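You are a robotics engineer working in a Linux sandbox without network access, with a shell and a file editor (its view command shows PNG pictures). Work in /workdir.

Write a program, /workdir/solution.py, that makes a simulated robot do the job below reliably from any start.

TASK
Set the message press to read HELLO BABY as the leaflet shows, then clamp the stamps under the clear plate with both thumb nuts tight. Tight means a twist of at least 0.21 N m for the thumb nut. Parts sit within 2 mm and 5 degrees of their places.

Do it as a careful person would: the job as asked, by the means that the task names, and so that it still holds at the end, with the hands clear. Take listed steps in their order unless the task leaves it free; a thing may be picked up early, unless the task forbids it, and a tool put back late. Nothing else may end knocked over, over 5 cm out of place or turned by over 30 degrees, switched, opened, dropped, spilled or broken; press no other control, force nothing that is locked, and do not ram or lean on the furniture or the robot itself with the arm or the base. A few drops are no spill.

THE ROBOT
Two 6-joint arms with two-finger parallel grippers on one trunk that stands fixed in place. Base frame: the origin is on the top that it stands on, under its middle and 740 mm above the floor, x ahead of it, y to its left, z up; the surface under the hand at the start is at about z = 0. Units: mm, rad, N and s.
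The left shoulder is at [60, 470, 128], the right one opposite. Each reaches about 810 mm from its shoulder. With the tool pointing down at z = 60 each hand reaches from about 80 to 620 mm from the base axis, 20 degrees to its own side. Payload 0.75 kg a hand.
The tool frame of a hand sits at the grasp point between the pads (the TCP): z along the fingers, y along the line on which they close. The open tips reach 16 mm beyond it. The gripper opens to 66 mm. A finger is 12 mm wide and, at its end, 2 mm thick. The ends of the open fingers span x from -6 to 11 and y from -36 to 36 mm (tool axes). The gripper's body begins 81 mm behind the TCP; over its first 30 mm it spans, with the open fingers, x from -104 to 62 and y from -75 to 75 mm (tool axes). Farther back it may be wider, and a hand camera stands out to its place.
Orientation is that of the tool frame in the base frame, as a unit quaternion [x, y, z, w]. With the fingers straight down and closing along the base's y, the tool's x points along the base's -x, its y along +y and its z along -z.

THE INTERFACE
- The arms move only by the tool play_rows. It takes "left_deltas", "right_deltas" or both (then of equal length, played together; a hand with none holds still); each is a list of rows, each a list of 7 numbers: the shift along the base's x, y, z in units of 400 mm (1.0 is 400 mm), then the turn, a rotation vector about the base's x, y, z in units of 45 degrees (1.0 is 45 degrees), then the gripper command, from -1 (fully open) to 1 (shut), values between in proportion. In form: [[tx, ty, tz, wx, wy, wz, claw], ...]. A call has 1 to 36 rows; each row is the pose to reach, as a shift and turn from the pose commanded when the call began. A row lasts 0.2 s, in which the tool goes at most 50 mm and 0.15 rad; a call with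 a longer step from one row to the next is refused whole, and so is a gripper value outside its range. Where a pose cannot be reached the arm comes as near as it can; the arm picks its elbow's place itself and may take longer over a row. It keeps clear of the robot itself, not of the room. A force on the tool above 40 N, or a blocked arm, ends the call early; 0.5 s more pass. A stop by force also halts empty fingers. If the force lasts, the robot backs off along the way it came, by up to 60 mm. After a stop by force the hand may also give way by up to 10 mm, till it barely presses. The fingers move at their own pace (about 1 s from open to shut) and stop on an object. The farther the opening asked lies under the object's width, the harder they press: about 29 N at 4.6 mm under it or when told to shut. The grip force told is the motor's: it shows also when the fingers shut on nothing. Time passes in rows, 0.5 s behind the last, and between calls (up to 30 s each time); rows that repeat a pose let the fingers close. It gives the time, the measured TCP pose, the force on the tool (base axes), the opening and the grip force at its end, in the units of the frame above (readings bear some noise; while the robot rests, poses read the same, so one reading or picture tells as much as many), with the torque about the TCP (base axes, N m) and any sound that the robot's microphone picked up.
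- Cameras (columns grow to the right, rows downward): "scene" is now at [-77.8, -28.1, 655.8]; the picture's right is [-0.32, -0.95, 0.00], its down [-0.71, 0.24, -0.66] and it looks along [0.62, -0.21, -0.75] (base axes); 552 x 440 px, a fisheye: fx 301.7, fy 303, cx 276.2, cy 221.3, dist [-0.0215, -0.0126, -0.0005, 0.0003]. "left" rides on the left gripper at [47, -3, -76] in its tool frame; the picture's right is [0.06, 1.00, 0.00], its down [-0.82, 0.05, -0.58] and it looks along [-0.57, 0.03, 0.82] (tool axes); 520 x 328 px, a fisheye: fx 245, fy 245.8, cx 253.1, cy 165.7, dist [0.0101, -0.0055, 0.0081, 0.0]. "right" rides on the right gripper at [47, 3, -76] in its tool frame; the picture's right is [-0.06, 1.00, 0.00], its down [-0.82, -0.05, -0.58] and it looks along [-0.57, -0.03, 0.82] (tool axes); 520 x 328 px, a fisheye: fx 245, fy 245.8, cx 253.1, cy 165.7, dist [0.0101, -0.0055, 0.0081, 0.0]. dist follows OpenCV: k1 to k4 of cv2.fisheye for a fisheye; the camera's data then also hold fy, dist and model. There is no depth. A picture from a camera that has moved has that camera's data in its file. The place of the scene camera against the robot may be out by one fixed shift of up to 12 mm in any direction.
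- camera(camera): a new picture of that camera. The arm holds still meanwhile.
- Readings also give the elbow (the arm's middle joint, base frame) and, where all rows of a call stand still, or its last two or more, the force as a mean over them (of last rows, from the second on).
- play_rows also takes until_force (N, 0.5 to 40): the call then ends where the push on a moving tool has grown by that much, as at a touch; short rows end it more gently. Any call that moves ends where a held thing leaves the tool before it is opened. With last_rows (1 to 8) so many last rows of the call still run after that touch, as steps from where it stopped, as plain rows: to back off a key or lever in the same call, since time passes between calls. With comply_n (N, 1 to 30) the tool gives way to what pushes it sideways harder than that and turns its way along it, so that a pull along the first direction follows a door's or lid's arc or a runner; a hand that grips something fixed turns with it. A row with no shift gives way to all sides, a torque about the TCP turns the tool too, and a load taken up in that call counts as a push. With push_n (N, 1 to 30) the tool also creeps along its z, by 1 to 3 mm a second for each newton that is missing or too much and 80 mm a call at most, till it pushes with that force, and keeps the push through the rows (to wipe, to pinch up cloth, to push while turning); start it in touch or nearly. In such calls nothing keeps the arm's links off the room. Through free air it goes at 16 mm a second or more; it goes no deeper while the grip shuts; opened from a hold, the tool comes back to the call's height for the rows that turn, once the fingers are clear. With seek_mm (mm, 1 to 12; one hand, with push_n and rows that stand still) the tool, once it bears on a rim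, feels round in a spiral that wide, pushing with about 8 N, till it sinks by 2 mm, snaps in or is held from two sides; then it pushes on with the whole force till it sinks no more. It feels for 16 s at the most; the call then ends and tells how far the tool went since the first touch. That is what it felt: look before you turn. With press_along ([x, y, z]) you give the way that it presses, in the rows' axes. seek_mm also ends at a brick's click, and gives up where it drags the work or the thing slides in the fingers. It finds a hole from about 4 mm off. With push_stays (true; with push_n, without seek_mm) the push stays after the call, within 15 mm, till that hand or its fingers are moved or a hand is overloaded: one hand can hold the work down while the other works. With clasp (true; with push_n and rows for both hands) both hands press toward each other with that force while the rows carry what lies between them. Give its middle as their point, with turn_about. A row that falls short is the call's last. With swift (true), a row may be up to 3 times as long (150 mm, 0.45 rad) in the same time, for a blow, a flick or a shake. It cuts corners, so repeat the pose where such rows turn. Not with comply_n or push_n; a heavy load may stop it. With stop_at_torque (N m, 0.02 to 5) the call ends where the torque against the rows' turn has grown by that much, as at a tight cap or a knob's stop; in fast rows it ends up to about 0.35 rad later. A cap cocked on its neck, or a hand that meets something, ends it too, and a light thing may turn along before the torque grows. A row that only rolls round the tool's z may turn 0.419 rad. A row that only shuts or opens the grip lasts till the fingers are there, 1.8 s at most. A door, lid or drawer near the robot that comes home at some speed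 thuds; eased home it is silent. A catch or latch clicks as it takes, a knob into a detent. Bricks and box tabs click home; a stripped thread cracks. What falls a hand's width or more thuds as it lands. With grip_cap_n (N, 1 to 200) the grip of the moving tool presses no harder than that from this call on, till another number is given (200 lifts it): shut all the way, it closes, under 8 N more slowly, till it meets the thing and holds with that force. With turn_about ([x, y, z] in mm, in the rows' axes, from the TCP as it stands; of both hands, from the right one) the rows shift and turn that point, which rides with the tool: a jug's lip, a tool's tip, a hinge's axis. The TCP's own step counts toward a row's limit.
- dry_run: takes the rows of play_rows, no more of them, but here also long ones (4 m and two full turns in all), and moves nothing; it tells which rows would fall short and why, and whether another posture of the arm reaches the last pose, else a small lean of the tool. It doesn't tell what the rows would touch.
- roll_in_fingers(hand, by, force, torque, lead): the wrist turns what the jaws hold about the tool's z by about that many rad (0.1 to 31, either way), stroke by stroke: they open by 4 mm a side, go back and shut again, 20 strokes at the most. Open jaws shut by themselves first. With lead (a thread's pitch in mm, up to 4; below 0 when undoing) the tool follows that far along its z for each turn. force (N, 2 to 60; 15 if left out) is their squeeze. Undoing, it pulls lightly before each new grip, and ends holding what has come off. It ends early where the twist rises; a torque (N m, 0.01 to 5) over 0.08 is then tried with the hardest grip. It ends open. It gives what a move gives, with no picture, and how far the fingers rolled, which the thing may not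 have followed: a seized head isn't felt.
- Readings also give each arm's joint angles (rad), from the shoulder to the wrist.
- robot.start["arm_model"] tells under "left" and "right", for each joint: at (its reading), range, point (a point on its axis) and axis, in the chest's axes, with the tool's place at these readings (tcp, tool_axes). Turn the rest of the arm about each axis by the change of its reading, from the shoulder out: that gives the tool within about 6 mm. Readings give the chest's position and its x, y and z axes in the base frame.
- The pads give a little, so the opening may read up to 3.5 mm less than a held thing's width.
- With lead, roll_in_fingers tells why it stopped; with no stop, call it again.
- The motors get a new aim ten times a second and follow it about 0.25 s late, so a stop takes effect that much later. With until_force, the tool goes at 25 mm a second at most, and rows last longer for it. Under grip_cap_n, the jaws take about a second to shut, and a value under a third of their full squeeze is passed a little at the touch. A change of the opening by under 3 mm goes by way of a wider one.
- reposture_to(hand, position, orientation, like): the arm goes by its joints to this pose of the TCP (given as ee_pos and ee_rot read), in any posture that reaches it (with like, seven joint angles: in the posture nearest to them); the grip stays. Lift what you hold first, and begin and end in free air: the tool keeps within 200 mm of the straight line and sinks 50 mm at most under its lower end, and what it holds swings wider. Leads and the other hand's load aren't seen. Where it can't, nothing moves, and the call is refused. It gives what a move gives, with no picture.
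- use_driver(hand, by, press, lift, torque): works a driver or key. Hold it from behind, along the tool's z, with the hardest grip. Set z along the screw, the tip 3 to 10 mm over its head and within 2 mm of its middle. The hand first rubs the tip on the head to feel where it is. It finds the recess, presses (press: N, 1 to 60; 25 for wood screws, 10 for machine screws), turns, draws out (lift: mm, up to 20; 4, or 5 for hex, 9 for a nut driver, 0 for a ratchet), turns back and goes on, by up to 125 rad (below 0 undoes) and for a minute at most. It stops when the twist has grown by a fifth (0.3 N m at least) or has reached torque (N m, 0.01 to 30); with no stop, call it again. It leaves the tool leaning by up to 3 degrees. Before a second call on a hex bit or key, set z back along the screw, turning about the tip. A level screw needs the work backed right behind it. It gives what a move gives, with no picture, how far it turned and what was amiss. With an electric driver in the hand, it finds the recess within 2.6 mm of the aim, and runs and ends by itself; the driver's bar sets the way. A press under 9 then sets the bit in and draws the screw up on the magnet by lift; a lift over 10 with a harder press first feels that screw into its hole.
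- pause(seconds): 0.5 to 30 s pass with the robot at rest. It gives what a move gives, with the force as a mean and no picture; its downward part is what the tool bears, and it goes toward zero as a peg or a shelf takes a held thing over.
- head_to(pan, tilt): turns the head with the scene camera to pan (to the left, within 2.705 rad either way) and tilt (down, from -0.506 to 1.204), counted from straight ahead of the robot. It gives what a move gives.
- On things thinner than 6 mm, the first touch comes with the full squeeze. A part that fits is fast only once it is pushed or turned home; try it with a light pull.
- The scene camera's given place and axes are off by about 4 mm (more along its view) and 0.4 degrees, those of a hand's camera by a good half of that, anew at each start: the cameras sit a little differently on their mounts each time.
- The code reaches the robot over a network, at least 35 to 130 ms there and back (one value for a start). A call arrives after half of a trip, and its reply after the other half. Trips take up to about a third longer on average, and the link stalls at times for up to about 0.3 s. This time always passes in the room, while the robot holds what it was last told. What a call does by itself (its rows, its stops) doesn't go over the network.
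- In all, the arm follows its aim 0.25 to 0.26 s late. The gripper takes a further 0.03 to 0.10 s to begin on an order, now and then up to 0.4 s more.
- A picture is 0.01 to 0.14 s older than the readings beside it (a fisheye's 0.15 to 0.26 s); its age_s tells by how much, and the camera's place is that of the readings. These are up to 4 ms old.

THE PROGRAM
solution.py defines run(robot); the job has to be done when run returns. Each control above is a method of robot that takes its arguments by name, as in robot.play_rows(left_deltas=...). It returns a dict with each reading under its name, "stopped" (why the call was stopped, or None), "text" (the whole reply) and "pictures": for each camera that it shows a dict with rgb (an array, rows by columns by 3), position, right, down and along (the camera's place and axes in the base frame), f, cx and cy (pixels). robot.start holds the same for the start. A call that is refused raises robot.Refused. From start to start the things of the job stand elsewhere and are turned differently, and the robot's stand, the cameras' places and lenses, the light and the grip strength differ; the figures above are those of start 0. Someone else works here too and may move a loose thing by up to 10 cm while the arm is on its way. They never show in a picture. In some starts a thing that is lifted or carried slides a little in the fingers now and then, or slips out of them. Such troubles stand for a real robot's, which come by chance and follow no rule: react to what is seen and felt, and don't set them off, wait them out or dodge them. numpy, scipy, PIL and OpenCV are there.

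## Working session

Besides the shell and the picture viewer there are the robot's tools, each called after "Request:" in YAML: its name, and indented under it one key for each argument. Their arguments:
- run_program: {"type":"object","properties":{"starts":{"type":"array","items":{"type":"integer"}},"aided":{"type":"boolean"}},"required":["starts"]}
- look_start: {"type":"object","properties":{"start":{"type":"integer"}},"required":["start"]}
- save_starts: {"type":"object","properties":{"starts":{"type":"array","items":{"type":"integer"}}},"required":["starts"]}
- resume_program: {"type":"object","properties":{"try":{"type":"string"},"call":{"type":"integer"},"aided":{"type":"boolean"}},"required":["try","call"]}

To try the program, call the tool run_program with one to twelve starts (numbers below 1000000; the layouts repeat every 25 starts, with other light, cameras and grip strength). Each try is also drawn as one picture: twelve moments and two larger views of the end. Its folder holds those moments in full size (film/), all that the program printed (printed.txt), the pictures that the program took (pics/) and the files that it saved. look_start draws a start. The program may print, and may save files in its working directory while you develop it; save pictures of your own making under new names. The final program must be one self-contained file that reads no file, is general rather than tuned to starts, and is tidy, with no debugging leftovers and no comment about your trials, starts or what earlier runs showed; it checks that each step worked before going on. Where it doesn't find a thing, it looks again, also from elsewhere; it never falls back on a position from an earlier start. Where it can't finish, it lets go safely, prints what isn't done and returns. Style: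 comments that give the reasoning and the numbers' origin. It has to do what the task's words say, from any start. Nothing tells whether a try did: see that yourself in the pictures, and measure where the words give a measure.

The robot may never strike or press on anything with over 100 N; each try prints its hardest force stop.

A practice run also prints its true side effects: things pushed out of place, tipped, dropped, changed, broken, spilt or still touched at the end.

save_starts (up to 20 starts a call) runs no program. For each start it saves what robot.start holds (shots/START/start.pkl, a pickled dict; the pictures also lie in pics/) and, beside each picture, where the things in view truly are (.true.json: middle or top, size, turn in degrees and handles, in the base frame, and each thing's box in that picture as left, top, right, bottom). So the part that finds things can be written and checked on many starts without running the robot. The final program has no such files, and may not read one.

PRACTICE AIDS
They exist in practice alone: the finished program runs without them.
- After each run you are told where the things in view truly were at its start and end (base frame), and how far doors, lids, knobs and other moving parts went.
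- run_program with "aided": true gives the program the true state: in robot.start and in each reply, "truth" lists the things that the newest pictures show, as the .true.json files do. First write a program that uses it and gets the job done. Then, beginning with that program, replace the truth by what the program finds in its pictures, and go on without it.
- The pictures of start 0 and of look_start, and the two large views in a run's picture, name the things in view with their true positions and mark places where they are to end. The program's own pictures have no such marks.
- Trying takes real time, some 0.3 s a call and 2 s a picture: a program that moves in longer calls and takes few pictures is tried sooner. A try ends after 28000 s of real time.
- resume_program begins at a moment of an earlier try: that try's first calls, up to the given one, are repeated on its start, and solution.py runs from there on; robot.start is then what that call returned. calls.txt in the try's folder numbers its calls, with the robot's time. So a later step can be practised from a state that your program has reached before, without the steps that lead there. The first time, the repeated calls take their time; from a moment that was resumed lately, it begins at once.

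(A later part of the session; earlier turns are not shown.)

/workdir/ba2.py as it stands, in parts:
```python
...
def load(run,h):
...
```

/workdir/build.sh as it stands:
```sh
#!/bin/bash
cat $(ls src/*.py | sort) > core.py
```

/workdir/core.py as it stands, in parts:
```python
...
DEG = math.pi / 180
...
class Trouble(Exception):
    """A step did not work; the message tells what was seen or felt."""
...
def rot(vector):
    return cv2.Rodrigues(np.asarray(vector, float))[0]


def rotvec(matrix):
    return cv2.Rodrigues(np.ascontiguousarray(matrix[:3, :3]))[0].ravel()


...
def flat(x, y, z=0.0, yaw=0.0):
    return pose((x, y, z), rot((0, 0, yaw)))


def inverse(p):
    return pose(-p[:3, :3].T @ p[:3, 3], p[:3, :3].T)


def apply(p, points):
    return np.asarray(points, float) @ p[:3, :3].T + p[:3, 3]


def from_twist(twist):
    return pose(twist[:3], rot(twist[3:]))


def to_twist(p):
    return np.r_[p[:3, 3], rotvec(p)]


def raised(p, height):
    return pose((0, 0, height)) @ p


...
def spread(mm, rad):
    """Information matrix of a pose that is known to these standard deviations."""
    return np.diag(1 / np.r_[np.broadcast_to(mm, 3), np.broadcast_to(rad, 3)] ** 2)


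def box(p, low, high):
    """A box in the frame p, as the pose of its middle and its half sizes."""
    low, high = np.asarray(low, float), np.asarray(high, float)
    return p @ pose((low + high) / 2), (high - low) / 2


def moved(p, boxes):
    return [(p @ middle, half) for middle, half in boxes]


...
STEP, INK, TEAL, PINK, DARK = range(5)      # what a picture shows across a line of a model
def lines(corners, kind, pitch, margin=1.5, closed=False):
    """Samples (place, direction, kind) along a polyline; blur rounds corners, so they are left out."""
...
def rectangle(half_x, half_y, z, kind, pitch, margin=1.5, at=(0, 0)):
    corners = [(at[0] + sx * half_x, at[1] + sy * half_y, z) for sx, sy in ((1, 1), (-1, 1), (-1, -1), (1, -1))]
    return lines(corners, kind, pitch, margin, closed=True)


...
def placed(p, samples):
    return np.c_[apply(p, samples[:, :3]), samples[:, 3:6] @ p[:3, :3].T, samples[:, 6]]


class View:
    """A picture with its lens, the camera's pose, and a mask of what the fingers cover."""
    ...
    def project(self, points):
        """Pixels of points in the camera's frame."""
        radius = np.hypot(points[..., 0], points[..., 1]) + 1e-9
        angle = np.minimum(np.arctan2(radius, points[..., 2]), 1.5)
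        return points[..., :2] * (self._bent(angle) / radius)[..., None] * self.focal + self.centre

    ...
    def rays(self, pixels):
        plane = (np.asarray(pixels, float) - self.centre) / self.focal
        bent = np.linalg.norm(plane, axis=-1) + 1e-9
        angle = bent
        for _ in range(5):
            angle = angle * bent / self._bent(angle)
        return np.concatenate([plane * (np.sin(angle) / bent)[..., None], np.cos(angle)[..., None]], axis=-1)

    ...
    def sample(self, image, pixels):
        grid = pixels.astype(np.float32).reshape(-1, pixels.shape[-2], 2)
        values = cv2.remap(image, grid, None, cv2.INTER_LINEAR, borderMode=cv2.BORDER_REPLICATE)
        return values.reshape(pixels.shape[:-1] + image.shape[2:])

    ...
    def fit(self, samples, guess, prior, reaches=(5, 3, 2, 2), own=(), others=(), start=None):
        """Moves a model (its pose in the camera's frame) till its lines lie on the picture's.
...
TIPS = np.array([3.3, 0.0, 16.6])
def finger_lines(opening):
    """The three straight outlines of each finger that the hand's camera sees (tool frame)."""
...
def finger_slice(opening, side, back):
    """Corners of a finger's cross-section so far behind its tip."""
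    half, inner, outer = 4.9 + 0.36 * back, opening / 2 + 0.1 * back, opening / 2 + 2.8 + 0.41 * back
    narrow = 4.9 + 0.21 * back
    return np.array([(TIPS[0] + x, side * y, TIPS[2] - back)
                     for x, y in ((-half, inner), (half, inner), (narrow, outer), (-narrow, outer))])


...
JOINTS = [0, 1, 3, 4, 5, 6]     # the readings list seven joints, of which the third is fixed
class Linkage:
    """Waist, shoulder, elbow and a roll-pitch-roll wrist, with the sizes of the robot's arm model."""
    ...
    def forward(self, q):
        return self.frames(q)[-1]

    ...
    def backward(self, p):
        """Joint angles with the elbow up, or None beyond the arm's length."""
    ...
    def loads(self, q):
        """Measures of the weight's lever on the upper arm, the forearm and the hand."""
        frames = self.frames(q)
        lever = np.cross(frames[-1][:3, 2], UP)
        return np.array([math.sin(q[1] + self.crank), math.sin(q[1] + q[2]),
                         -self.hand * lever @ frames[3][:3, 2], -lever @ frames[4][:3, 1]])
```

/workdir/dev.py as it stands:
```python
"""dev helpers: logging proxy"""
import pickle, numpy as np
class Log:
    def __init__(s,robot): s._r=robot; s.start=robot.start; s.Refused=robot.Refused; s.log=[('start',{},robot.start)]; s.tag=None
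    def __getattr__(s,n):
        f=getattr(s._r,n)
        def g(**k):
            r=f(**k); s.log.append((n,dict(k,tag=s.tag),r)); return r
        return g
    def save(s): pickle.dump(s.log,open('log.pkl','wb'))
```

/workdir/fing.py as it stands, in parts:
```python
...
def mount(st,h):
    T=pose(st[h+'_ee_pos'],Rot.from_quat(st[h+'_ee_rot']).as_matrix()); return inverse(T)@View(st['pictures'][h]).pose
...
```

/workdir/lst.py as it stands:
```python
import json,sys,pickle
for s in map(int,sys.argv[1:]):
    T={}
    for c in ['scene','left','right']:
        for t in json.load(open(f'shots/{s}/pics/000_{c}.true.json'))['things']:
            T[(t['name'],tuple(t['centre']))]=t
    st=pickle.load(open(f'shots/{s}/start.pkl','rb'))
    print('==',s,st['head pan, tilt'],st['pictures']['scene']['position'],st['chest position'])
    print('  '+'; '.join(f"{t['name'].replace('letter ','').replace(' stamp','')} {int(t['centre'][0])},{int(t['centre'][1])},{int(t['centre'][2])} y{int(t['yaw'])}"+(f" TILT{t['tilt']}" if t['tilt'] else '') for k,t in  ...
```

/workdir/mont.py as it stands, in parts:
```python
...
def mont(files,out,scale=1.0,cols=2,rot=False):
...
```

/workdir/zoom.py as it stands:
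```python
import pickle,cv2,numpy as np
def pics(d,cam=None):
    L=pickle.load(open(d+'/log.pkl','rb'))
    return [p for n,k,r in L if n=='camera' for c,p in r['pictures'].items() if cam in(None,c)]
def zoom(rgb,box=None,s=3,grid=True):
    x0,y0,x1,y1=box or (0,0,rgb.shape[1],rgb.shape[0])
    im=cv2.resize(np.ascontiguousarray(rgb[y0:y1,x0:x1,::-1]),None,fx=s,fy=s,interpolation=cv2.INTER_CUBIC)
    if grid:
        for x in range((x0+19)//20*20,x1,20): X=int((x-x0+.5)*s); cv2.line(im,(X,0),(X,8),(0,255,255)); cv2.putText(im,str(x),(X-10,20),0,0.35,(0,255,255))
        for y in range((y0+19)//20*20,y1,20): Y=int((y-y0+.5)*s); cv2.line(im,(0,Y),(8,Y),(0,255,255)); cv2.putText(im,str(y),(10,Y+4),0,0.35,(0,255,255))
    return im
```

View /workdir/v/a.png

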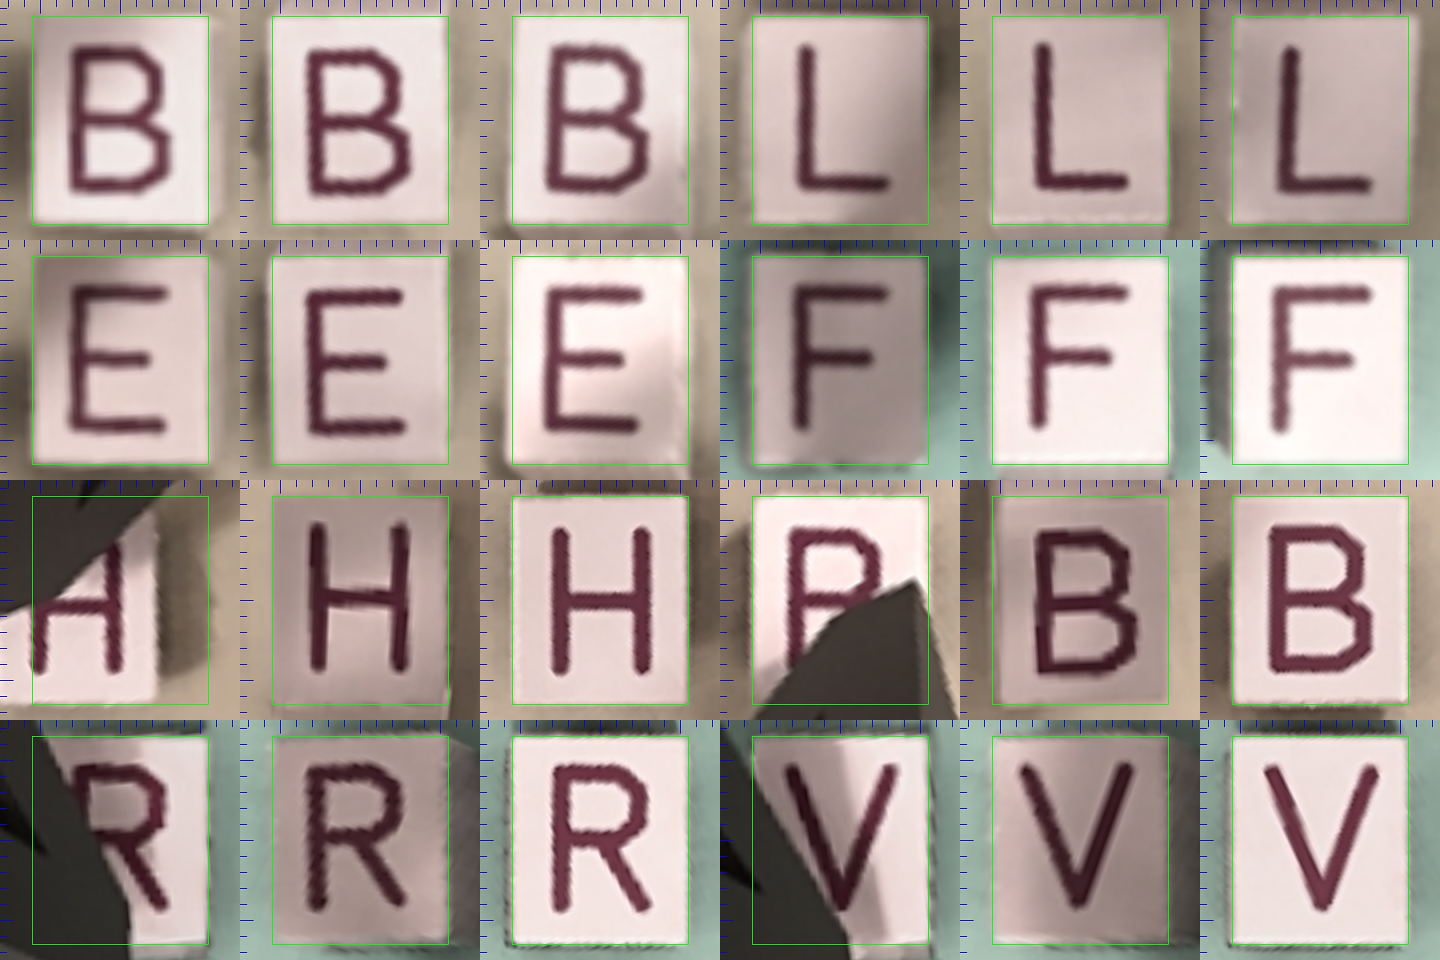

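```bash
cd /workdir; cat >> src/c_models.py <<'E'


# A stamp's frame lies under its foot; x is the letter's up and y its left.
HEAD = box(np.eye(4), (-13, -11, 6), (13, 11, 22))
FOOT = box(np.eye(4), (-10, -8, 0), (10, 8, 6))
FACE = 22.0

# Each letter's strokes, as (right, up) from the middle of the face.
LETTERS = {
    "A": [[(-6.2, -8.3), (0, 8.3), (6.2, -8.3)], [(-4, -2.5), (4, -2.5)]],
    "B": [[(-5.2, 0), (2.3, 0), (4.7, 2.2), (4.7, 6.1), (2.3, 8.3), (-5.2, 8.3), (-5.2, -8.3), (2.6, -8.3),
           (5.7, -6), (5.7, -2.3), (2.3, 0)]],
    "E": [[(5.2, 8.3), (-5.2, 8.3), (-5.2, -8.3), (5.2, -8.3)], [(-5.2, 0), (3.1, 0)]],
    "F": [[(5.2, 8.3), (-5.2, 8.3), (-5.2, -8.3)], [(-5.2, 0), (3.1, 0)]],
    "H": [[(-5.2, 8.3), (-5.2, -8.3)], [(5.2, 8.3), (5.2, -8.3)], [(-5.2, 0), (5.2, 0)]],
    "L": [[(-5.2, 8.3), (-5.2, -8.3), (5.2, -8.3)]],
    "O": [[(-2.6, 8.3), (2.6, 8.3), (5.7, 5), (5.7, -5), (2.6, -8.3), (-2.6, -8.3), (-5.7, -5), (-5.7, 5),
           (-2.6, 8.3)]],
    "R": [[(-5.2, -8.3), (-5.2, 8.3), (2.6, 8.3), (5.2, 6.1), (5.2, 2.4), (2.6, 0.2), (-5.2, 0.2)],
          [(-0.3, 0.2), (5.3, -8.3)]],
    "V": [[(-6.2, 8.3), (0, -8.3), (6.2, 8.3)]],
    "Y": [[(-5.7, 8.3), (0, 0), (5.7, 8.3)], [(0, 0), (0, -8.3)]],
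}


def box_lines(shape, pitch=2.5):
    middle, (x, y, z) = shape
    upright = [lines([(a * x, b * y, -z), (a * x, b * y, z)], STEP, pitch, 2) for a in (1, -1) for b in (1, -1)]
    return placed(middle, np.vstack([rectangle(x, y, z, STEP, pitch, 2), rectangle(x, y, -z, STEP, pitch, 2), *upright]))


def stamp_lines(letter):
    strokes = [lines([(up, -right, FACE) for right, up in stroke], INK, 1.5, 1.3) for stroke in LETTERS.get(letter, ())]
    return np.vstack([box_lines(HEAD), box_lines(FOOT), *strokes])


# The press's frame lies on the table under its middle, with x away from the robot.
DECK = 20.5
POCKETS = [(21.95, (2 - i) * 25.35) for i in range(5)] + [(-21.95, (1.5 - i) * 25.35) for i in range(4)]


def press_lines():
    samples = [rectangle(44, 100, DECK, STEP, 5, 4)]
    samples += [rectangle(13.1, 11.2, DECK, STEP, 4.5, 3, at) for at in POCKETS]
    bracket = np.array([(44.5, 75.2), (55.3, 75.2), (55.3, 112.1), (23.1, 112.1), (23.1, 100.5)])
    for signs in itertools.product((1, -1), repeat=2):
        samples.append(lines(np.c_[bracket * signs, np.full(5, DECK - 2.4)], STEP, 5, 2))
    return np.vstack(samples)
E
cat > src/e_arm.py <<'E'


# ------------------------------------------------------------------ moving a soft arm

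FULL_OPENING = 66.0
ROW_MM, ROW_RAD = 42.0, 0.125       # a full step; the robot takes 50 mm and 0.15 rad a row
READING_ERROR = 1.3e-3              # the joints are read in steps of 1.5 mrad


class Arm:
    """One arm with its camera. Poses are where the tool truly is, as far as the camera has shown."""

    def __init__(self, robot, name):
        self.robot, self.name = robot, name
        self.link = Linkage(robot.start["arm_model"][name], np.array(robot.start["chest position"]))
        self.reply = robot.start
        self.q = self.reading()
        # A joint moves only once its aim leads it by this much (rad); the first guess is refined on the way.
        self.friction = np.array([4.2, 10.0, 8.5, 3.0, 3.0, 4.0]) * 1e-3
        self.way = np.zeros(6)
        self.doubt = np.array([np.full(6, 0.005 ** 2), np.zeros(6), (0.2 * self.friction) ** 2])
        self.aim = self.aim_for(self.q, self.way)
        self.asked = FULL_OPENING
        self.errors = np.zeros(10)
        self.mount = inverse(self.link.forward(self.q)) @ View(robot.start["pictures"][name]).pose

    def reading(self):
        return np.array(self.reply[self.name + "_joint angles"])[JOINTS]

    @property
    def opening(self):
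        return self.reply[self.name + "_grip_width"]

    @property
    def pose(self):
        return self.pose_at(self.q)

    def bend(self, q, errors):
        """True minus read joint angles: six offsets, and four gives that grow with the load."""
        upper, fore, twist, hand = self.link.loads(q)
        return errors[:6] + (0, errors[6] * upper + errors[7] * fore, errors[8] * (fore - 1), errors[9] * twist,
                             errors[9] * hand, 0)

    def pose_at(self, q, errors=None):
        return self.link.forward(q + self.bend(q, self.errors if errors is None else errors))

    def joints_for(self, p, margin=0.06):
        """The readings that put the tool at p, or None within the margin of a joint's limit or a straight arm."""
        q = self.link.backward(p)
        if q is None:
            return None
        q = q - self.bend(q, self.errors)
        inside = np.all((q > self.link.limits[:, 0] + margin) & (q < self.link.limits[:, 1] - margin))
        return q if inside and q[2] - self.link.crank > 0.2 + 2 * margin else None

    def aim_for(self, q, way):
        """The command that holds the joints at q: against their sag, and against the friction of their last way."""
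        upper, fore, twist, hand = self.link.loads(q)
        sag = np.array([0, 15 * upper + 7.5 * fore, 11 * fore, 8 * twist, 10 * hand, 0]) * 1e-3
        return self.link.forward(q - sag + self.friction * way)

    def straight(self, start, p):
        """Joint path along a straight line of the tool, or None."""
        first = self.pose_at(start)
        shift, turn = p[:3, 3] - first[:3, 3], rotvec(p[:3, :3] @ first[:3, :3].T)
        count = 1 + int(max(np.linalg.norm(shift) / 15, np.linalg.norm(turn) / 0.1))
        path = [start]
        for share in np.arange(1, count + 1) / count:
            q = self.joints_for(pose(first[:3, 3] + share * shift, rot(share * turn) @ first[:3, :3]), 0.02)
            if q is None or np.abs(q - path[-1]).max() > 0.6:
                return None
            path.append(q)
        return path[1:]

    def go(self, *poses, **options):
        """Moves in straight lines through the poses."""
        path = [self.q]
        for p in poses:
            part = self.straight(path[-1], p)
            if part is None:
                raise Trouble(f"the {self.name} arm does not reach {np.round(p[:3, 3])}")
            path += part
        self.follow(path, **options)

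    def follow(self, path, pace=1.0, **options):
        """Moves along a joint path, easing in and out so that the joints do not swing past its end."""
        frames = [self.link.forward(q) for q in path]
        steps = [to_twist(inverse(a) @ b) for a, b in zip(frames, frames[1:])]
        length = np.cumsum([0] + [1e-6 + max(np.linalg.norm(s[:3]) / ROW_MM, np.linalg.norm(s[3:]) / ROW_RAD)
                                  for s in steps])
        marks, step = [length[-1]], 0.06
        while marks[-1] > step:
            marks.append(marks[-1] - step)
            step = min(2.2 * step, pace, 0.3 + 0.5 * marks[-1])
        self.play([np.array([np.interp(mark, length, joint) for joint in np.transpose(path)]) for mark in marks[::-1]],
                  **options)

    def play(self, path, opening=None, touching=False, rest=1, **options):
        """Plays one row for each joint vector. With touching, the hand may be held back by what it meets."""
        self.asked = self.asked if opening is None else opening
        before, way_before, q, aims = self.q, self.way, self.q, [self.aim]
        for after in path:
            self.way = np.where(np.abs(after - q) > 2e-4, np.sign(after - q), self.way)
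            q, last = after, aims[-1]
            step = to_twist(inverse(last) @ self.aim_for(q, self.way))
            parts = 1 + int(max(np.linalg.norm(step[:3]) / 49, np.linalg.norm(step[3:]) / 0.147))
            aims += [last @ from_twist(step * (i + 1) / parts) for i in range(parts)]
        aims = aims[1:] + aims[-1:] * rest
        for first in range(0, len(aims), 36):
            rows = [[*map(float, (a[:3, 3] - self.aim[:3, 3]) / 400),
                     *map(float, rotvec(a[:3, :3] @ self.aim[:3, :3].T) / (45 * DEG)),
                     1 - 2 * self.asked / FULL_OPENING] for a in aims[first:first + 36]]
            self.reply = self.robot.play_rows(**{self.name + "_deltas": rows}, **options)
            self.aim = aims[first:first + 36][-1]
            if self.reply["stopped"] or "out of reach" in self.reply["text"]:
                self.lose_track()
                raise Trouble(f"the {self.name} arm was stopped: {self.reply['stopped'] or 'out of reach'}")
        if touching:
            self.q, self.doubt[:2] = self.reading(), ((0.003 ** 2,), (0,))
        else:
            self.settle(q, self.way - way_before, np.linalg.norm(q - before))

    def settle(self, planned, turned, travel):
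        """A Kalman filter for each joint weighs plan against reading, and learns the friction from reversals."""
        place, both, friction = self.doubt
        place = place + 2 * turned * both + turned ** 2 * friction + 0.0004 ** 2 + (0.006 * min(travel, 1)) ** 2
        both = both + turned * friction
        surprise, total = self.reading() - planned, place + READING_ERROR ** 2
        self.q = planned + place / total * surprise
        self.friction = np.clip(self.friction - both / total * np.clip(surprise, -0.006, 0.006), 1e-3, 0.02)
        self.doubt = np.array([place - place ** 2 / total, both - place * both / total,
                               friction - both ** 2 / total + 0.0001 ** 2])
        self.aim = self.aim_for(self.q, self.way)

    def lose_track(self):
        """After a stop or one of the robot's own routines, the command lies near the readings."""
        self.q, self.way = self.reading(), np.zeros(6)
        self.aim = self.aim_for(self.q, self.way)
        self.doubt[:2] = ((0.02 ** 2,), (0,))

    def grip(self, opening, touching=False, **options):
        """Moves only the fingers; such a row lasts till they are there."""
        self.asked = opening
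        row = [0.0] * 6 + [1 - 2 * opening / FULL_OPENING]
        self.reply = self.robot.play_rows(**{self.name + "_deltas": [row, row]}, **options)
        if touching:
            self.q = self.reading()

    def look(self):
        """A picture of the hand's camera, placed by the joints and with the fingers masked."""
        view = View(self.robot.camera(camera=self.name)["pictures"][self.name])
        view.pose = self.pose @ self.mount
        self.mask_fingers(view, self.opening)
        return view

    def mask_fingers(self, view, opening):
        mask = np.zeros(view.grey.shape, np.uint8)
        for side in (1, -1):
            corners = np.vstack([finger_slice(opening, side, back) for back in range(0, 60, 6)])
            outline = view.project(apply(inverse(self.mount), corners))
            cv2.fillConvexPoly(mask, cv2.convexHull(outline.round().astype(np.int32)), 1)
        view.covered = view.covered | (cv2.dilate(mask, np.ones((7, 7), np.uint8)) > 0)
E
./build.sh; python3 - <<'E'
import sys; sys.path.insert(0,'/workdir')
from core import *; import pickle
st=pickle.load(open('shots/0/start.pkl','rb'))
print(st.keys()); print({k:v for k,v in st['pictures']['left'].items() if k!='rgb'})
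print(st['arm_model']['left']['range'])
E
python3 lst.py 0 1 2 4 6 7 | cut -c1-520
```

```text
dict_keys(['stopped', 'text', 't', 'left_ee_pos', 'left_ee_rot', 'left_ft_force', 'left_moment', 'left_grip_width', 'left_finger_force', 'left_joint angles', 'left_elbow', 'right_ee_pos', 'right_ee_rot', 'right_ft_force', 'right_moment', 'right_grip_width', 'right_finger_force', 'right_joint angles', 'right_elbow', 'chest position', 'chest axes', 'head pan, tilt', 'pictures', 'arm_model'])
{'position': array([286. , 118.2, 319. ]), 'right': array([-0.0523,  0.9985,  0.0152]), 'down': array([0.8243, 0.0346, 0.5651]), 'along': array([ 0.5638,  0.0422, -0.8249]), 'f': 245.0, 'cx': 253.1, 'cy': 165.7, 'fy': 245.8, 'dist': array([ 0.0101, -0.0055,  0.0081,  0.    ]), 'model': 'fisheye', 'age_s': 0.198}
[[-3.05433, 3.05433], [-1.81514, 1.22173], [0.0, 0.0], [0.03491, 3.10669], [-3.05433, 3.05433], [-1.8326, 2.19911], [-3.05433, 3.05433]]
== 0 [-0.33, 0.852] [-77.8 -28.1 655.8] [-0.1, -0.1, 128.1]
  clamp plate 250,292,18 y-10; a 478,152,11 y36; b 179,-151,11 y93; b 380,38,11 y-23; e 463,-173,11 y138; f 258,57,15 y-90; h 203,-487,11 y-114; l 80,79,11 y-13; l 386,-210,11 y56 TILT90; o 370,-45,12 y-19 TILT13; r 312,-317,15 y-90; v 258,-365,15 y-90; y 420,-79,11 y75; press frame 295,-130,28 y-90; thumb nut 427,-324,8 y-52; thumb nut 470,-422,8 y123
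== 1 [0.136, 1.037] [-86.6  10.1 640.8] [-0.0, -0.1, 128.0]
  clamp plate 470,205,18 y6; a 457,-30,11 y83; b 147,184,11 y147; b 404,-381,11 y76; e 181,-379,11 y116; f 258,57,15 y-90; h 456,-125,11 y-103; l 109,87,11 y-92; l 141,-245,11 y64; o 464,-83,11 y81; r 312,-317,15 y-90; v 258,-365,15 y-90; y 479,82,11 y-96; press frame 295,-130,28 y-90; thumb nut 387,-316,8 y130; thumb nut 408,-213,8 y55
== 2 [0.222, 0.96] [-82.2  17.6 646.8] [-0.1, -0.1, 128.0]
  clamp plate 330,245,18 y90; leaflet 512,-85,133 y-89; a 20,180,11 y8; b 253,43,11 y154; b 294,-115,11 y172; e 368,-304,11 y-128; f 108,157,15 y-90; h -77,-162,11 y-31; l 254,319,11 y106; l 259,-58,11 y119; o 270,110,11 y128; r 162,-217,15 y-90; v 108,-265,15 y-90; y 327,42,11 y-104; thumb nut -15,-135,8 y33; thumb nut 323,-40,8 y26
== 4 [-0.178, 0.752] [-69.  -16.3 664.7] [-0.0, 0.1, 127.9]
  clamp plate 405,119,18 y-85; a 483,33,11 y-13; b 234,-487,11 y-151; b 423,-48,11 y-116; e 283,10,11 y-139; f 258,57,15 y-90; h 128,-204,11 y60; l 252,216,11 y-156; l 487,-229,11 y-123; o 416,-172,11 y34; r 312,-317,15 y-90; v 258,-365,15 y-90; y 75,70,11 y-4; press frame 295,-130,28 y-90; thumb nut 194,-288,8 y-105; thumb nut 497,-86,8 y-93
== 6 [-0.452, 1.201] [-105.4  -26.5  629.9] [0.1, 0.1, 128.1]
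  clamp plate 556,132,18 y172; a 454,-74,11 y61; b 176,272,11 y82; b 407,-274,11 y-77; e 469,-371,11 y165; f 258,57,15 y-90; h 485,-426,11 y72; l 92,59,11 y-87; l 410,-343,11 y171; o 402,-35,11 y129; r 312,-317,15 y-90; v 258,-365,15 y-90; y 265,250,11 y-133; press frame 295,-130,28 y-90; thumb nut 403,-105,8 y-175; thumb nut 484,-181,8 y-106
== 7 [-0.188, 0.836] [-73.8 -16.4 657.1] [0.1, -0.0, 127.9]
  clamp plate 438,194,18 y-87; a 438,-89,11 y67; b 224,-485,11 y-123; b 386,44,11 y-100; e 408,-223,11 y75; f 258,57,15 y-90; h 495,-348,11 y120; l 287,237,11 y80; l 415,-367,11 y131; o 175,37,11 y100; r 312,-317,15 y-90; v 258,-365,15 y-90; y 80,86,11 y-115; press frame 295,-130,28 y-90; thumb nut 171,-319,8 y-95; thumb nut 418,-19,8 y-123
```

```bash
cd /workdir; cat > exp.py <<'E'
"""dev helpers for aided experiments"""
from core import *
from dev import Log
np.set_printoptions(linewidth=220,suppress=True,precision=2)
DOWN=rot((0,math.pi,0))
def tool(p,yaw=0,pitch=0,roll=0):
    return pose(p,rot((0,0,yaw*DEG))@rot((0,-pitch*DEG,0))@rot((roll*DEG,0,0))@DOWN)
def coarse(v,g,sd0):
    l=np.log(v.rgb+8);c=l[...,1]-l[...,0]
    teal=np.clip((c-np.percentile(c[~v.covered],35)-.1)/.1,0,1).astype(np.float32);teal[v.covered|(v.grey<45)]=0
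    teal=cv2.GaussianBlur(teal,(0,0),1.5)
    pos=[];neg=[]
    for a in(1,-1):
        for b in(1,-1):
            pos+=[(a*50,b*v_,18) for v_ in(80,88,96,106)]+[(a*u,b*106,18) for u in(27,34,42)]
            neg+=[(a*39,b*v_,20) for v_ in(80,88,96)]+[(a*u,b*95,20) for u in(24,32)]+[(a*50,b*66,18),(a*12,b*106,18)]
    X=apply(g,np.array(pos+neg,float));w=np.r_[np.ones(len(pos)),-np.ones(len(neg))]
    rs=np.random.default_rng(0);best=np.zeros(6);sd=np.array(sd0)
    for it in range(6):
        V=best+rs.normal(size=(2000,6))*sd;V[0]=best
        Y=X[None]+np.cross(V[:,None,3:],X[None])+V[:,None,:3]
        s=v.sample(teal,v.project(Y))@w-.3*((V/sd0)**2).sum(1)
        best=V[s.argmax()];sd=sd*.65
    return from_twist(best)@g
PL=press_lines()
def solve(arm,S,press):
    sd=np.r_[[.04]*6,[.006]*4,5,5,.01];x0=np.r_[np.zeros(6),.004,-.003,-.015,-.003,press[:2,3],0]
    x=np.r_[arm.errors,press[:2,3],0]
    def res(x):
        out=[(x-x0)/sd]
        for q,f in S:
            e=to_twist(inverse(f.pose)@inverse(arm.pose_at(q,x[:10])@arm.mount)@flat(x[10],x[11],0,x[12]))
            C=np.linalg.inv(f.information+1e-6*np.eye(6))*4+np.diag([.7]*3+[.004]*3)**2
            r=np.linalg.solve(np.linalg.cholesky(C),e);out.append(r/(1+r@r/20)**.25)
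        return np.concatenate(out)
    for it in range(6):
        r=res(x);J=np.array([(res(x+np.eye(13)[j]*sd[j]*.01)-r)/.01 for j in range(13)]).T
        x=x-np.linalg.lstsq(J,r,rcond=None)[0]*sd
    arm.errors=x[:10];return flat(x[10],x[11],0,x[12])
def calibrate(arm,press):
    v=View(arm.robot.start['pictures'][arm.name])
    f=v.fit(finger_lines(arm.opening),inverse(arm.mount),spread(2.5,.004),(12,8,4,2,2));arm.mount=inverse(f.pose)
    print('mount',f.quality,arm.mount[:3,3])
    S=[];c=press[:3,3];s=1 if arm.name=='left' else -1;P=press
    for i,(yaw,pit,z) in enumerate(((0,-15,150),(-s*90,-10,130),(-s*160,-10,130),(s*10,-10,100),(-s*60,10,110))):
        T=tool(c+(0,s*25,z),yaw,pit)
        if arm.joints_for(T) is None: print('skip',i);continue
        arm.go(T);v=arm.look();g=inverse(v.pose)@P
        st=coarse(v,g,np.array([5,5,5,.04,.04,.04])*(1 if i<2 else .5))
        f=v.fit(PL,g,spread(8,.04) if i<2 else spread(4,.015),(6,4,3,2,2),start=st);S.append((arm.q,f))
        P=solve(arm,S,press);print(i,round(f.quality,2),f.count,to_twist(inverse(g)@f.pose)*[1,1,1,1e3,1e3,1e3],arm.errors*1e3,P[:2,3],arm.friction*1e3)
    return P
def find_stamp(v,P,letter):
    g=inverse(v.pose)@P
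    l=np.log(v.rgb+8);m=(l[...,0]+l[...,2]-2*l[...,1]>.35)&~v.covered
    n,lab,st,ce=cv2.connectedComponentsWithStats(m.astype(np.uint8));u=v.project(apply(g,(0,0,22)))
    i=np.argmin([np.hypot(*(c-u))+(1e3 if s[4]<40 else 0) for c,s in zip(ce,st)]);c=st[i,:2]+st[i,2:4]/2
    a=apply(g,(0,0,22));g=pose(v.rays(c)*np.linalg.norm(a)-a)@g
    f=v.fit(stamp_lines(letter),g,spread((4,4,2),(.015,.015,.05)),(8,5,3,2,2),own=[HEAD,FOOT])
    return f
def truth(robot,name):
    return [t for t in robot.start['truth'] if name in t['name']]
def tpose(t,h): return flat(*t['centre'][:2],t['centre'][2]-h,np.radians(t['yaw']+90))
def grasp(P,depth,turn=0,pitch=0):
    return P@tool((0,0,22-depth),90+turn,pitch)@pose(-TIPS)
def show(arm,tag):
    r=arm.reply;h=arm.name
    print(tag,arm.pose[:3,3],'F',r.get(h+'_mean force',r[h+'_ft_force']),'M',r[h+'_moment'],'w',r[h+'_grip_width'],r[h+'_finger_force'],'t',r['t'],r['stopped'],[l for l in r['text'].split('\n') if 'sound' in l.lower() or 'heard' in l])
E
cat > solution.py <<'E'
import sys; sys.path.insert(0,'/workdir')
from exp import *
def insert(arm,R,t,letter,press,slot,miss=(0,0)):
    P=tpose(t,11)
    turn=min((0,180),key=lambda k:max(abs((arm.joints_for(grasp(X,9,k)) if arm.joints_for(grasp(X,9,k)) is not None else np.full(6,9))[5]) for X in(P,press)))
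    G=grasp(P,9,turn)
    arm.follow([arm.q+(arm.joints_for(raised(G,110))-arm.q)*s for s in np.linspace(0,1,20)])
    arm.go(raised(G,40),opening=44)
    v=arm.look();f=find_stamp(v,P,letter);print('stamp',f.quality,f.count,to_twist(inverse(P)@v.pose@f.pose));P=v.pose@f.pose
    G=grasp(P,9,turn);arm.go(raised(G,20))
    v=arm.look();f=find_stamp(v,P,letter);print('stamp',f.quality,f.count,to_twist(inverse(P)@v.pose@f.pose));P=v.pose@f.pose
    G=grasp(P,9,turn);arm.go(G);show(arm,'down');print(' miss',to_twist(inverse(G)@arm.pose))
    arm.look()
    arm.grip(0,True);show(arm,'grip')
    arm.go(raised(G,60));show(arm,'lift')
    H=inverse(G)@P
    def inhand(v,H):
        f=v.fit(stamp_lines(letter),inverse(arm.mount)@H,spread(2,.05),(5,3,2,2),own=[HEAD,FOOT]);H2=arm.mount@f.pose
        print(' inhand',round(f.quality,2),f.count,to_twist(inverse(H)@H2)*[1,1,1,1e3,1e3,1e3]);return H2
    H=inhand(arm.look(),H)
    seat=lambda Pr:Pr@flat(*POCKETS[slot],8)
    T=raised(seat(press)@inverse(H),70)
    arm.follow([arm.q+(arm.joints_for(T)-arm.q)*s for s in np.linspace(0,1,20)])
    Pr=press
    for hgt in(30,17,15,15):
        arm.go(raised(seat(Pr)@pose((*miss,0))@inverse(H),hgt))
        v=arm.look();H=inhand(v,H)
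        f=v.fit(PL,inverse(v.pose)@Pr,spread(2,.008),(5,3,2,2),others=moved(inverse(arm.mount)@H,[HEAD,FOOT]));Pr=v.pose@f.pose
        print(hgt,'press',round(f.quality,2),f.count,'stamp in pocket frame',to_twist(inverse(seat(Pr))@arm.pose@H)*[1,1,1,1e3,1e3,1e3])
    for hgt in(10,6,3,0,-3,-6):
        arm.go(raised(seat(Pr)@pose((*miss,0))@inverse(H),hgt),touching=True,rest=2);show(arm,'in %d'%hgt)
        v=arm.look();H=inhand(v,H)
        f=v.fit(PL,inverse(v.pose)@Pr,spread(2,.008),(5,3,2,2),others=moved(inverse(arm.mount)@H,[HEAD,FOOT]))
        print('   press',round(f.quality,2),f.count,'stamp in pocket frame',to_twist(inverse(seat(v.pose@f.pose))@arm.pose@H)*[1,1,1,1e3,1e3,1e3])
    arm.go(raised(arm.pose,.3),touching=True)
    arm.grip(33,True);arm.look();arm.go(raised(arm.pose,50));arm.look();arm.go(raised(arm.pose,60))
def run(robot):
    R=Log(robot)
    try:
        A={h:Arm(R,h) for h in('left','right')}
        A['left'].go(tool((330,330,200),40))
        arm=A['right']
        press=calibrate(arm,tpose(truth(robot,'press frame')[0],28))
        insert(arm,R,truth(robot,'letter a')[0],'A',press,6)
        insert(arm,R,truth(robot,'letter o')[0],'O',press,4,(1.5,1.5))
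        insert(arm,R,truth(robot,'letter e')[0],'E',press,1)
    finally: R.save()
E
python3 -c "import solution"
```

```text
(no output)
```

Request:
run_program:
  starts: [7]
  aided: true

```text
start 7: the program ran to its end; ended at 153 s after 122 calls; force stops 0; side effects: none; picture: runs/007_start7/film.png
truly, at the start (base frame, mm): letter b stamp middle [386.0, 44.0, 11.0], turned -100.0 degrees; letter o stamp middle [175.0, 37.0, 11.0], turned 100.0 degrees; letter y stamp middle [80.0, 86.0, 11.0], turned -115.0 degrees; letter l stamp middle [287.0, 237.0, 11.0], turned 80.0 degrees; letter a stamp middle [438.0, -89.0, 11.0], turned 67.0 degrees; letter e stamp middle [408.0, -223.0, 11.0], turned 75.0 degrees; letter l stamp middle [415.0, -367.0, 11.0], turned 131.0 degrees; letter h stamp middle [495.0, -348.0, 11.0], turned 120.0 degrees; letter b stamp middle [224.0, -485.0, 11.0], turned -123.0 degrees; clamp plate middle [438.0, 194.0, 18.0], turned -87.0 degrees; thumb nut middle [418.0, -19.0, 8.0], turned -123.0 degrees; thumb nut middle [171.0, -319.0, 8.0], turned -95.0 degrees; press frame middle [295.0, -130.0, 28.0], turned -90.0 degrees; letter f stamp middle [258.0, 57.0, 15.0], turned -90.0 degrees; letter r stamp middle [312.0, -317.0, 15.0], turned -90.0 degrees; letter v stamp middle [258.0, -365.0, 15.0], turned -90.0 degrees
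truly, at the end (base frame, mm): letter b stamp middle [386.0, 44.0, 11.0], turned -100.0 degrees; letter o stamp middle [320.0, -176.0, 28.0], turned -91.0 degrees; letter y stamp middle [80.0, 86.0, 11.0], turned -115.0 degrees; letter l stamp middle [287.0, 237.0, 11.0], turned 80.0 degrees; letter a stamp middle [274.0, -116.0, 22.0], turned -90.0 degrees; letter e stamp middle [317.0, -104.0, 22.0], turned -91.0 degrees; letter l stamp middle [415.0, -367.0, 11.0], turned 131.0 degrees; letter h stamp middle [495.0, -348.0, 11.0], turned 120.0 degrees; letter b stamp middle [224.0, -485.0, 11.0], turned -123.0 degrees; clamp plate middle [438.0, 194.0, 18.0], turned -87.0 degrees; thumb nut middle [418.0, -19.0, 8.0], turned -123.0 degrees; thumb nut middle [171.0, -319.0, 8.0], turned -95.0 degrees; press frame middle [295.0, -129.0, 28.0], turned -90.0 degrees; letter f stamp middle [258.0, 57.0, 15.0], turned -90.0 degrees; letter r stamp middle [312.0, -317.0, 15.0], turned -90.0 degrees; letter v stamp middle [258.0, -365.0, 15.0], turned -90.0 degrees
9   4.93  21.03  -7.37 -13.29]
stamp 0.8748722396636104 79 [ 0.17 -1.27 -3.71  0.   -0.    0.01]
stamp 0.8661081312001487 79 [-0.07  0.79 -1.25 -0.02 -0.    0.  ]
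down [ 407.26 -225.92   24.94] F [1.2, 1.4, 3.2] M [-0.09, 0.06, -0.06] w 43.9 0.1 t 119.5 None []
 miss [ 0.22 -0.19 -0.34  0.   -0.    0.  ]
grip [ 406.57 -225.95   24.1 ] F [0.66, 1.5, 3.33] M [-0.03, 0.1, -0.07] w 24.9 30.9 t 121.1 None []
lift [ 407.9  -226.09   85.81] F [-0.7, 0.2, -4.3] M [0.1, -0.07, 0.05] w 24.9 31.3 t 122.9 None []
 inhand 0.79 63 [  0.35  -1.09   0.99 -10.57  -2.49  -7.21]
 inhand 0.84 63 [ -0.15  -0.19  -0.08 -14.19   5.55   9.97]
30 press 0.71 137 stamp in pocket frame [-1.51 -1.22 31.18 -8.68  8.84 16.59]
 inhand 0.8 63 [-0.05 -0.08  0.41  5.7   1.87  2.53]
17 press 0.7 132 stamp in pocket frame [-0.41 -0.28 16.   10.04 11.01  0.41]
 inhand 0.85 63 [ 0.02  0.04 -0.34 -3.96 -0.83  2.36]
15 press 0.72 131 stamp in pocket frame [-0.12  0.15 14.67  0.33  9.28  2.08]
 inhand 0.83 63 [-0.02 -0.02  0.12  1.07  1.05 -3.24]
15 press 0.72 132 stamp in pocket frame [ 0.19  0.53 15.1   1.74  2.56 -3.09]
in 10 [318.08 -98.3   47.04] F [0.98, 1.24, 2.7] M [-0.09, 0.1, -0.09] w 24.9 30.9 t 138.0 None []
 inhand 0.79 63 [ 0.03  0.13  0.43 15.69 -2.16 -5.3 ]
   press 0.68 134 stamp in pocket frame [ 0.52  0.74  9.98 16.26  1.63 -3.1 ]
in 6 [317.97 -97.66  43.26] F [-4.17, -7.68, -0.38] M [0.11, -0.01, 0.06] w 24.9 31.1 t 139.6 None []
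 inhand 0.8 63 [-0.41 -0.02  0.16  4.87 17.44 10.04]
   press 0.67 130 stamp in pocket frame [  0.2    1.82   5.91 -13.83  22.26   7.67]
in 3 [318.08 -97.17  40.09] F [1.72, 1.34, 3.11] M [-0.05, 0.1, 0.08] w 24.9 31.3 t 141.3 None []
 inhand 0.73 63 [-0.65 -0.32  0.54 -0.59 23.11  1.19]
   press 0.69 133 stamp in pocket frame [ 0.05  0.75  3.88 -2.87 29.77  5.54]
in 0 [318.   -96.79  38.32] F [4.95, 7.06, 0.8] M [-0.07, 0.12, 0.05] w 24.9 31.1 t 142.9 None []
 inhand 0.71 63 [-0.1   0.3  -0.27  6.14  7.31 -5.67]
   press 0.67 130 stamp in pocket frame [-0.03  1.13  1.99  2.81  8.96 -3.92]
in -3 [317.77 -96.38  38.47] F [-0.22, -0.03, 10.58] M [-0.17, 0.33, -0.06] w 24.9 30.9 t 144.6 None []
 inhand 0.72 63 [ 0.17 -0.04  0.01 -1.74 -7.49 -0.01]
   press 0.68 131 stamp in pocket frame [ 0.18  1.28  1.94  1.01 -1.99 -1.05]
in -6 [317.71 -96.1   38.39] F [-2.79, -1.53, 12.61] M [-0.12, 0.16, -0.09] w 24.9 30.9 t 146.5 None []
 inhand 0.7 63 [-0.06  0.05 -0.09 -0.41  2.45 -2.73]
   press 0.64 128 stamp in pocket frame [ 0.22  3.39  1.54 -6.2   3.24 -3.6 ]
```

```bash
cd /workdir; head -85 runs/007_start7/printed.txt | grep -v inhand; python3 - <<'E'
from zoom import *; from mont import mont
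P=pics('runs/007_start7');print(len(P))
mont([P[i]['rgb'][::-1,::-1,::-1][60:328,100:420].copy() for i in (7,8,12,16,18,19,20,32,34,35,36,-1)],'v/a.png',1.5,3)
E
```

```text
mount 0.990400346078566 [ 49.98   5.01 -79.37]
0 0.81 277 [  8.75 -11.84  -3.17 -66.41 -28.94 -20.45] [-11.66  -9.14  13.44  53.41 -19.62 -46.19   3.91  -3.21 -15.01  -3.15] [ 295.28 -127.35] [ 4.28 10.08  8.27  2.98  2.95  4.03]
1 0.86 336 [  1.73   1.     0.41   3.57 -25.11   1.75] [-22.16  -4.15   8.25  63.92  -8.96 -61.27   3.93  -3.19 -15.09  -1.21] [ 295.6  -128.64] [ 4.44 10.24  8.26  2.91  2.95  4.04]
2 0.65 288 [ 0.15 -0.77 -0.49 40.12  0.24  0.78] [-22.87   2.91  -1.26  60.8   -0.08 -65.06   3.3   -3.48 -15.06  -0.06] [ 296.63 -129.46] [ 4.44 10.22  8.26  2.84  2.95  4.04]
3 0.82 277 [ -1.08  -0.13  -0.54 -11.69   6.69   2.54] [-25.03   3.    -2.29  63.62  -2.84 -67.64   3.14  -2.97 -14.09  -0.98] [ 297.12 -128.46] [ 4.46 10.22  8.26  2.84  2.95  4.23]
4 0.87 261 [ 0.41  0.27  0.2  -0.03 -0.1   4.34] [-24.37   0.88   1.31  64.15  -4.01 -65.66   2.77  -3.16 -14.32  -0.04] [ 296.45 -128.78] [ 4.46 10.22  8.26  2.84  2.95  4.26]
stamp 0.860943344237849 79 [-0.91 -2.28 -3.59  0.   -0.    0.01]
stamp 0.7790531767372972 79 [ 0.27 -0.36 -0.78  0.   -0.    0.  ]
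down [440.32 -83.91  24.52] F [-2.5, -4.6, 2.0] M [0.02, -0.13, -0.06] w 43.9 0.0 t 33.8 None []
 miss [ 0.44  0.54  0.71 -0.    0.   -0.  ]
grip [439.5  -84.76  23.19] F [-0.79, -1.33, 1.93] M [0.12, -0.07, -0.09] w 24.8 31.1 t 35.4 None []
lift [440.32 -84.22  84.12] F [0.4, -0.7, -3.8] M [0.04, -0.14, -0.01] w 24.8 31.3 t 37.2 None []
30 press 0.81 157 stamp in pocket frame [  1.51  -0.59  28.47  50.33 -13.32  -2.36]
17 press 0.82 159 stamp in pocket frame [ 0.17 -0.52 18.73 12.4   5.57  5.28]
15 press 0.8 159 stamp in pocket frame [  0.06  -0.79  15.04  -1.71 -10.9    9.01]
15 press 0.82 159 stamp in pocket frame [-0.5   0.25 15.37  3.03 -1.08 -2.38]
in 10 [ 273.77 -117.55   44.17] F [0.43, 1.71, 2.69] M [-0.04, 0.09, -0.11] w 24.8 31.2 t 51.2 None []
   press 0.8 159 stamp in pocket frame [-0.37 -0.93  9.36 -6.62  1.99 -1.52]
in 6 [ 273.87 -118.25   40.46] F [0.12, 1.55, 2.65] M [-0.11, 0.02, -0.04] w 24.8 31.2 t 52.9 None []
   press 0.8 159 stamp in pocket frame [  0.3   -1.87   5.57 -17.19  -0.5   -1.17]
in 3 [ 274.27 -118.08   37.79] F [-0.21, 1.13, 5.09] M [-0.05, -0.05, -0.08] w 24.8 30.5 t 54.5 None []
   press 0.77 163 stamp in pocket frame [ -0.03  -2.73   1.64 -29.41  29.19 -10.86]
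in 0 [ 274.83 -118.67   36.89] F [3.95, 4.9, 0.39] M [-0.1, 0.08, 0.01] w 24.8 30.4 t 56.4 None []
   press 0.73 165 stamp in pocket frame [ -0.33  -2.86   0.72 -18.67  30.7  -16.25]
in -3 [ 273.95 -118.5    36.8 ] F [3.24, 3.06, 3.88] M [-0.16, 0.17, 0.04] w 24.8 30.9 t 58.2 None []
   press 0.74 161 stamp in pocket frame [ -0.24  -2.38   1.02   1.2   17.72 -11.58]
in -6 [ 273.92 -118.45   37.12] F [-1.54, -2.63, 18.34] M [-0.13, 0.51, 0.0] w 24.8 31.2 t 59.9 None []
   press 0.74 164 stamp in pocket frame [ -0.41  -1.88   1.62  10.08  21.37 -15.86]
stamp 0.9060248375389633 76 [-1.98 -3.55 -3.03  0.01  0.    0.03]
stamp 0.8811368688489873 75 [ 0.08  0.72 -0.35  0.01  0.   -0.  ]
down [175.72  43.38  25.65] F [0.7, -1.7, 2.9] M [-0.02, 0.03, 0.1] w 43.9 0.0 t 78.5 None []
 miss [ 0.58 -0.18  0.5  -0.    0.   -0.  ]
grip [176.26  43.03  23.98] F [1.35, 3.31, 3.53] M [-0.09, 0.05, 0.04] w 24.9 31.1 t 80.0 None []
lift [175.29  44.45  84.89] F [1.1, 0.4, -4.9] M [0.1, -0.04, 0.07] w 24.9 30.6 t 81.9 None []
30 press 0.8 122 stamp in pocket frame [  3.08   0.28  27.8   15.02 -21.16   6.26]
17 press 0.76 122 stamp in pocket frame [ 2.12  1.58 19.33  8.95 -6.25 -3.93]
15 press 0.75 122 stamp in pocket frame [ 2.34  2.05 15.28  0.75 11.63  0.54]
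15 press 0.74 120 stamp in pocket frame [ 1.64  0.8  13.74  9.01  0.47 -1.37]
in 10 [ 318.87 -178.97   45.43] F [-4.61, -5.95, 0.07] M [0.04, -0.12, -0.07] w 24.9 31.1 t 96.7 None []
   press 0.72 120 stamp in pocket frame [  0.95   0.97   9.53 -11.52  -5.46   6.94]
in 6 [ 318.72 -178.34   42.11] F [0.23, 1.52, 2.68] M [-0.11, 0.02, -0.04] w 24.9 30.5 t 98.3 None []
   press 0.71 114 stamp in pocket frame [ 0.35  1.51  6.04  2.33 -7.21 -6.17]
in 3 [ 319.01 -178.6    40.79] F [-5.87, -5.7, 3.8] M [-0.07, 0.01, -0.06] w 24.9 30.9 t 99.9 None []
   press 0.72 114 stamp in pocket frame [  0.93   2.43   5.9   26.   -15.28   2.86]
in 0 [ 320.09 -177.36   41.38] F [-6.29, -6.83, 8.07] M [0.13, 0.0, 0.05] w 24.9 31.0 t 101.8 None []
   press 0.72 114 stamp in pocket frame [  1.52   2.8    6.04 -10.33  -5.41   1.89]
in -3 [ 320.21 -177.39   40.6 ] F [-0.46, 0.74, 17.38] M [0.02, -0.09, -0.08] w 24.9 31.5 t 103.6 None []
   press 0.71 114 stamp in pocket frame [  1.91   2.41   4.69   7.65  -1.62 -10.23]
in -6 [ 320.96 -177.06   40.75] F [-1.63, -1.0, 21.13] M [0.04, -0.06, -0.12] w 24.9 30.9 t 105.5 None []
   press 0.71 114 stamp in pocket frame [  2.16   2.79   4.93  21.03  -7.37 -13.29]
stamp 0.8748722396636104 79 [ 0.17 -1.27 -3.71  0.   -0.    0.01]
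stamp 0.8661081312001487 79 [-0.07  0.79 -1.25 -0.02 -0.    0.  ]
down [ 407.26 -225.92   24.94] F [1.2, 1.4, 3.2] M [-0.09, 0.06, -0.06] w 43.9 0.1 t 119.5 None []
 miss [ 0.22 -0.19 -0.34  0.   -0.    0.  ]
grip [ 406.57 -225.95   24.1 ] F [0.66, 1.5, 3.33] M [-0.03, 0.1, -0.07] w 24.9 30.9 t 121.1 None []
lift [ 407.9  -226.09   85.81] F [-0.7, 0.2, -4.3] M [0.1, -0.07, 0.05] w 24.9 31.3 t 122.9 None []
30 press 0.71 137 stamp in pocket frame [-1.51 -1.22 31.18 -8.68  8.84 16.59]
17 press 0.7 132 stamp in pocket frame [-0.41 -0.28 16.   10.04 11.01  0.41]
15 press 0.72 131 stamp in pocket frame [-0.12  0.15 14.67  0.33  9.28  2.08]
53
```

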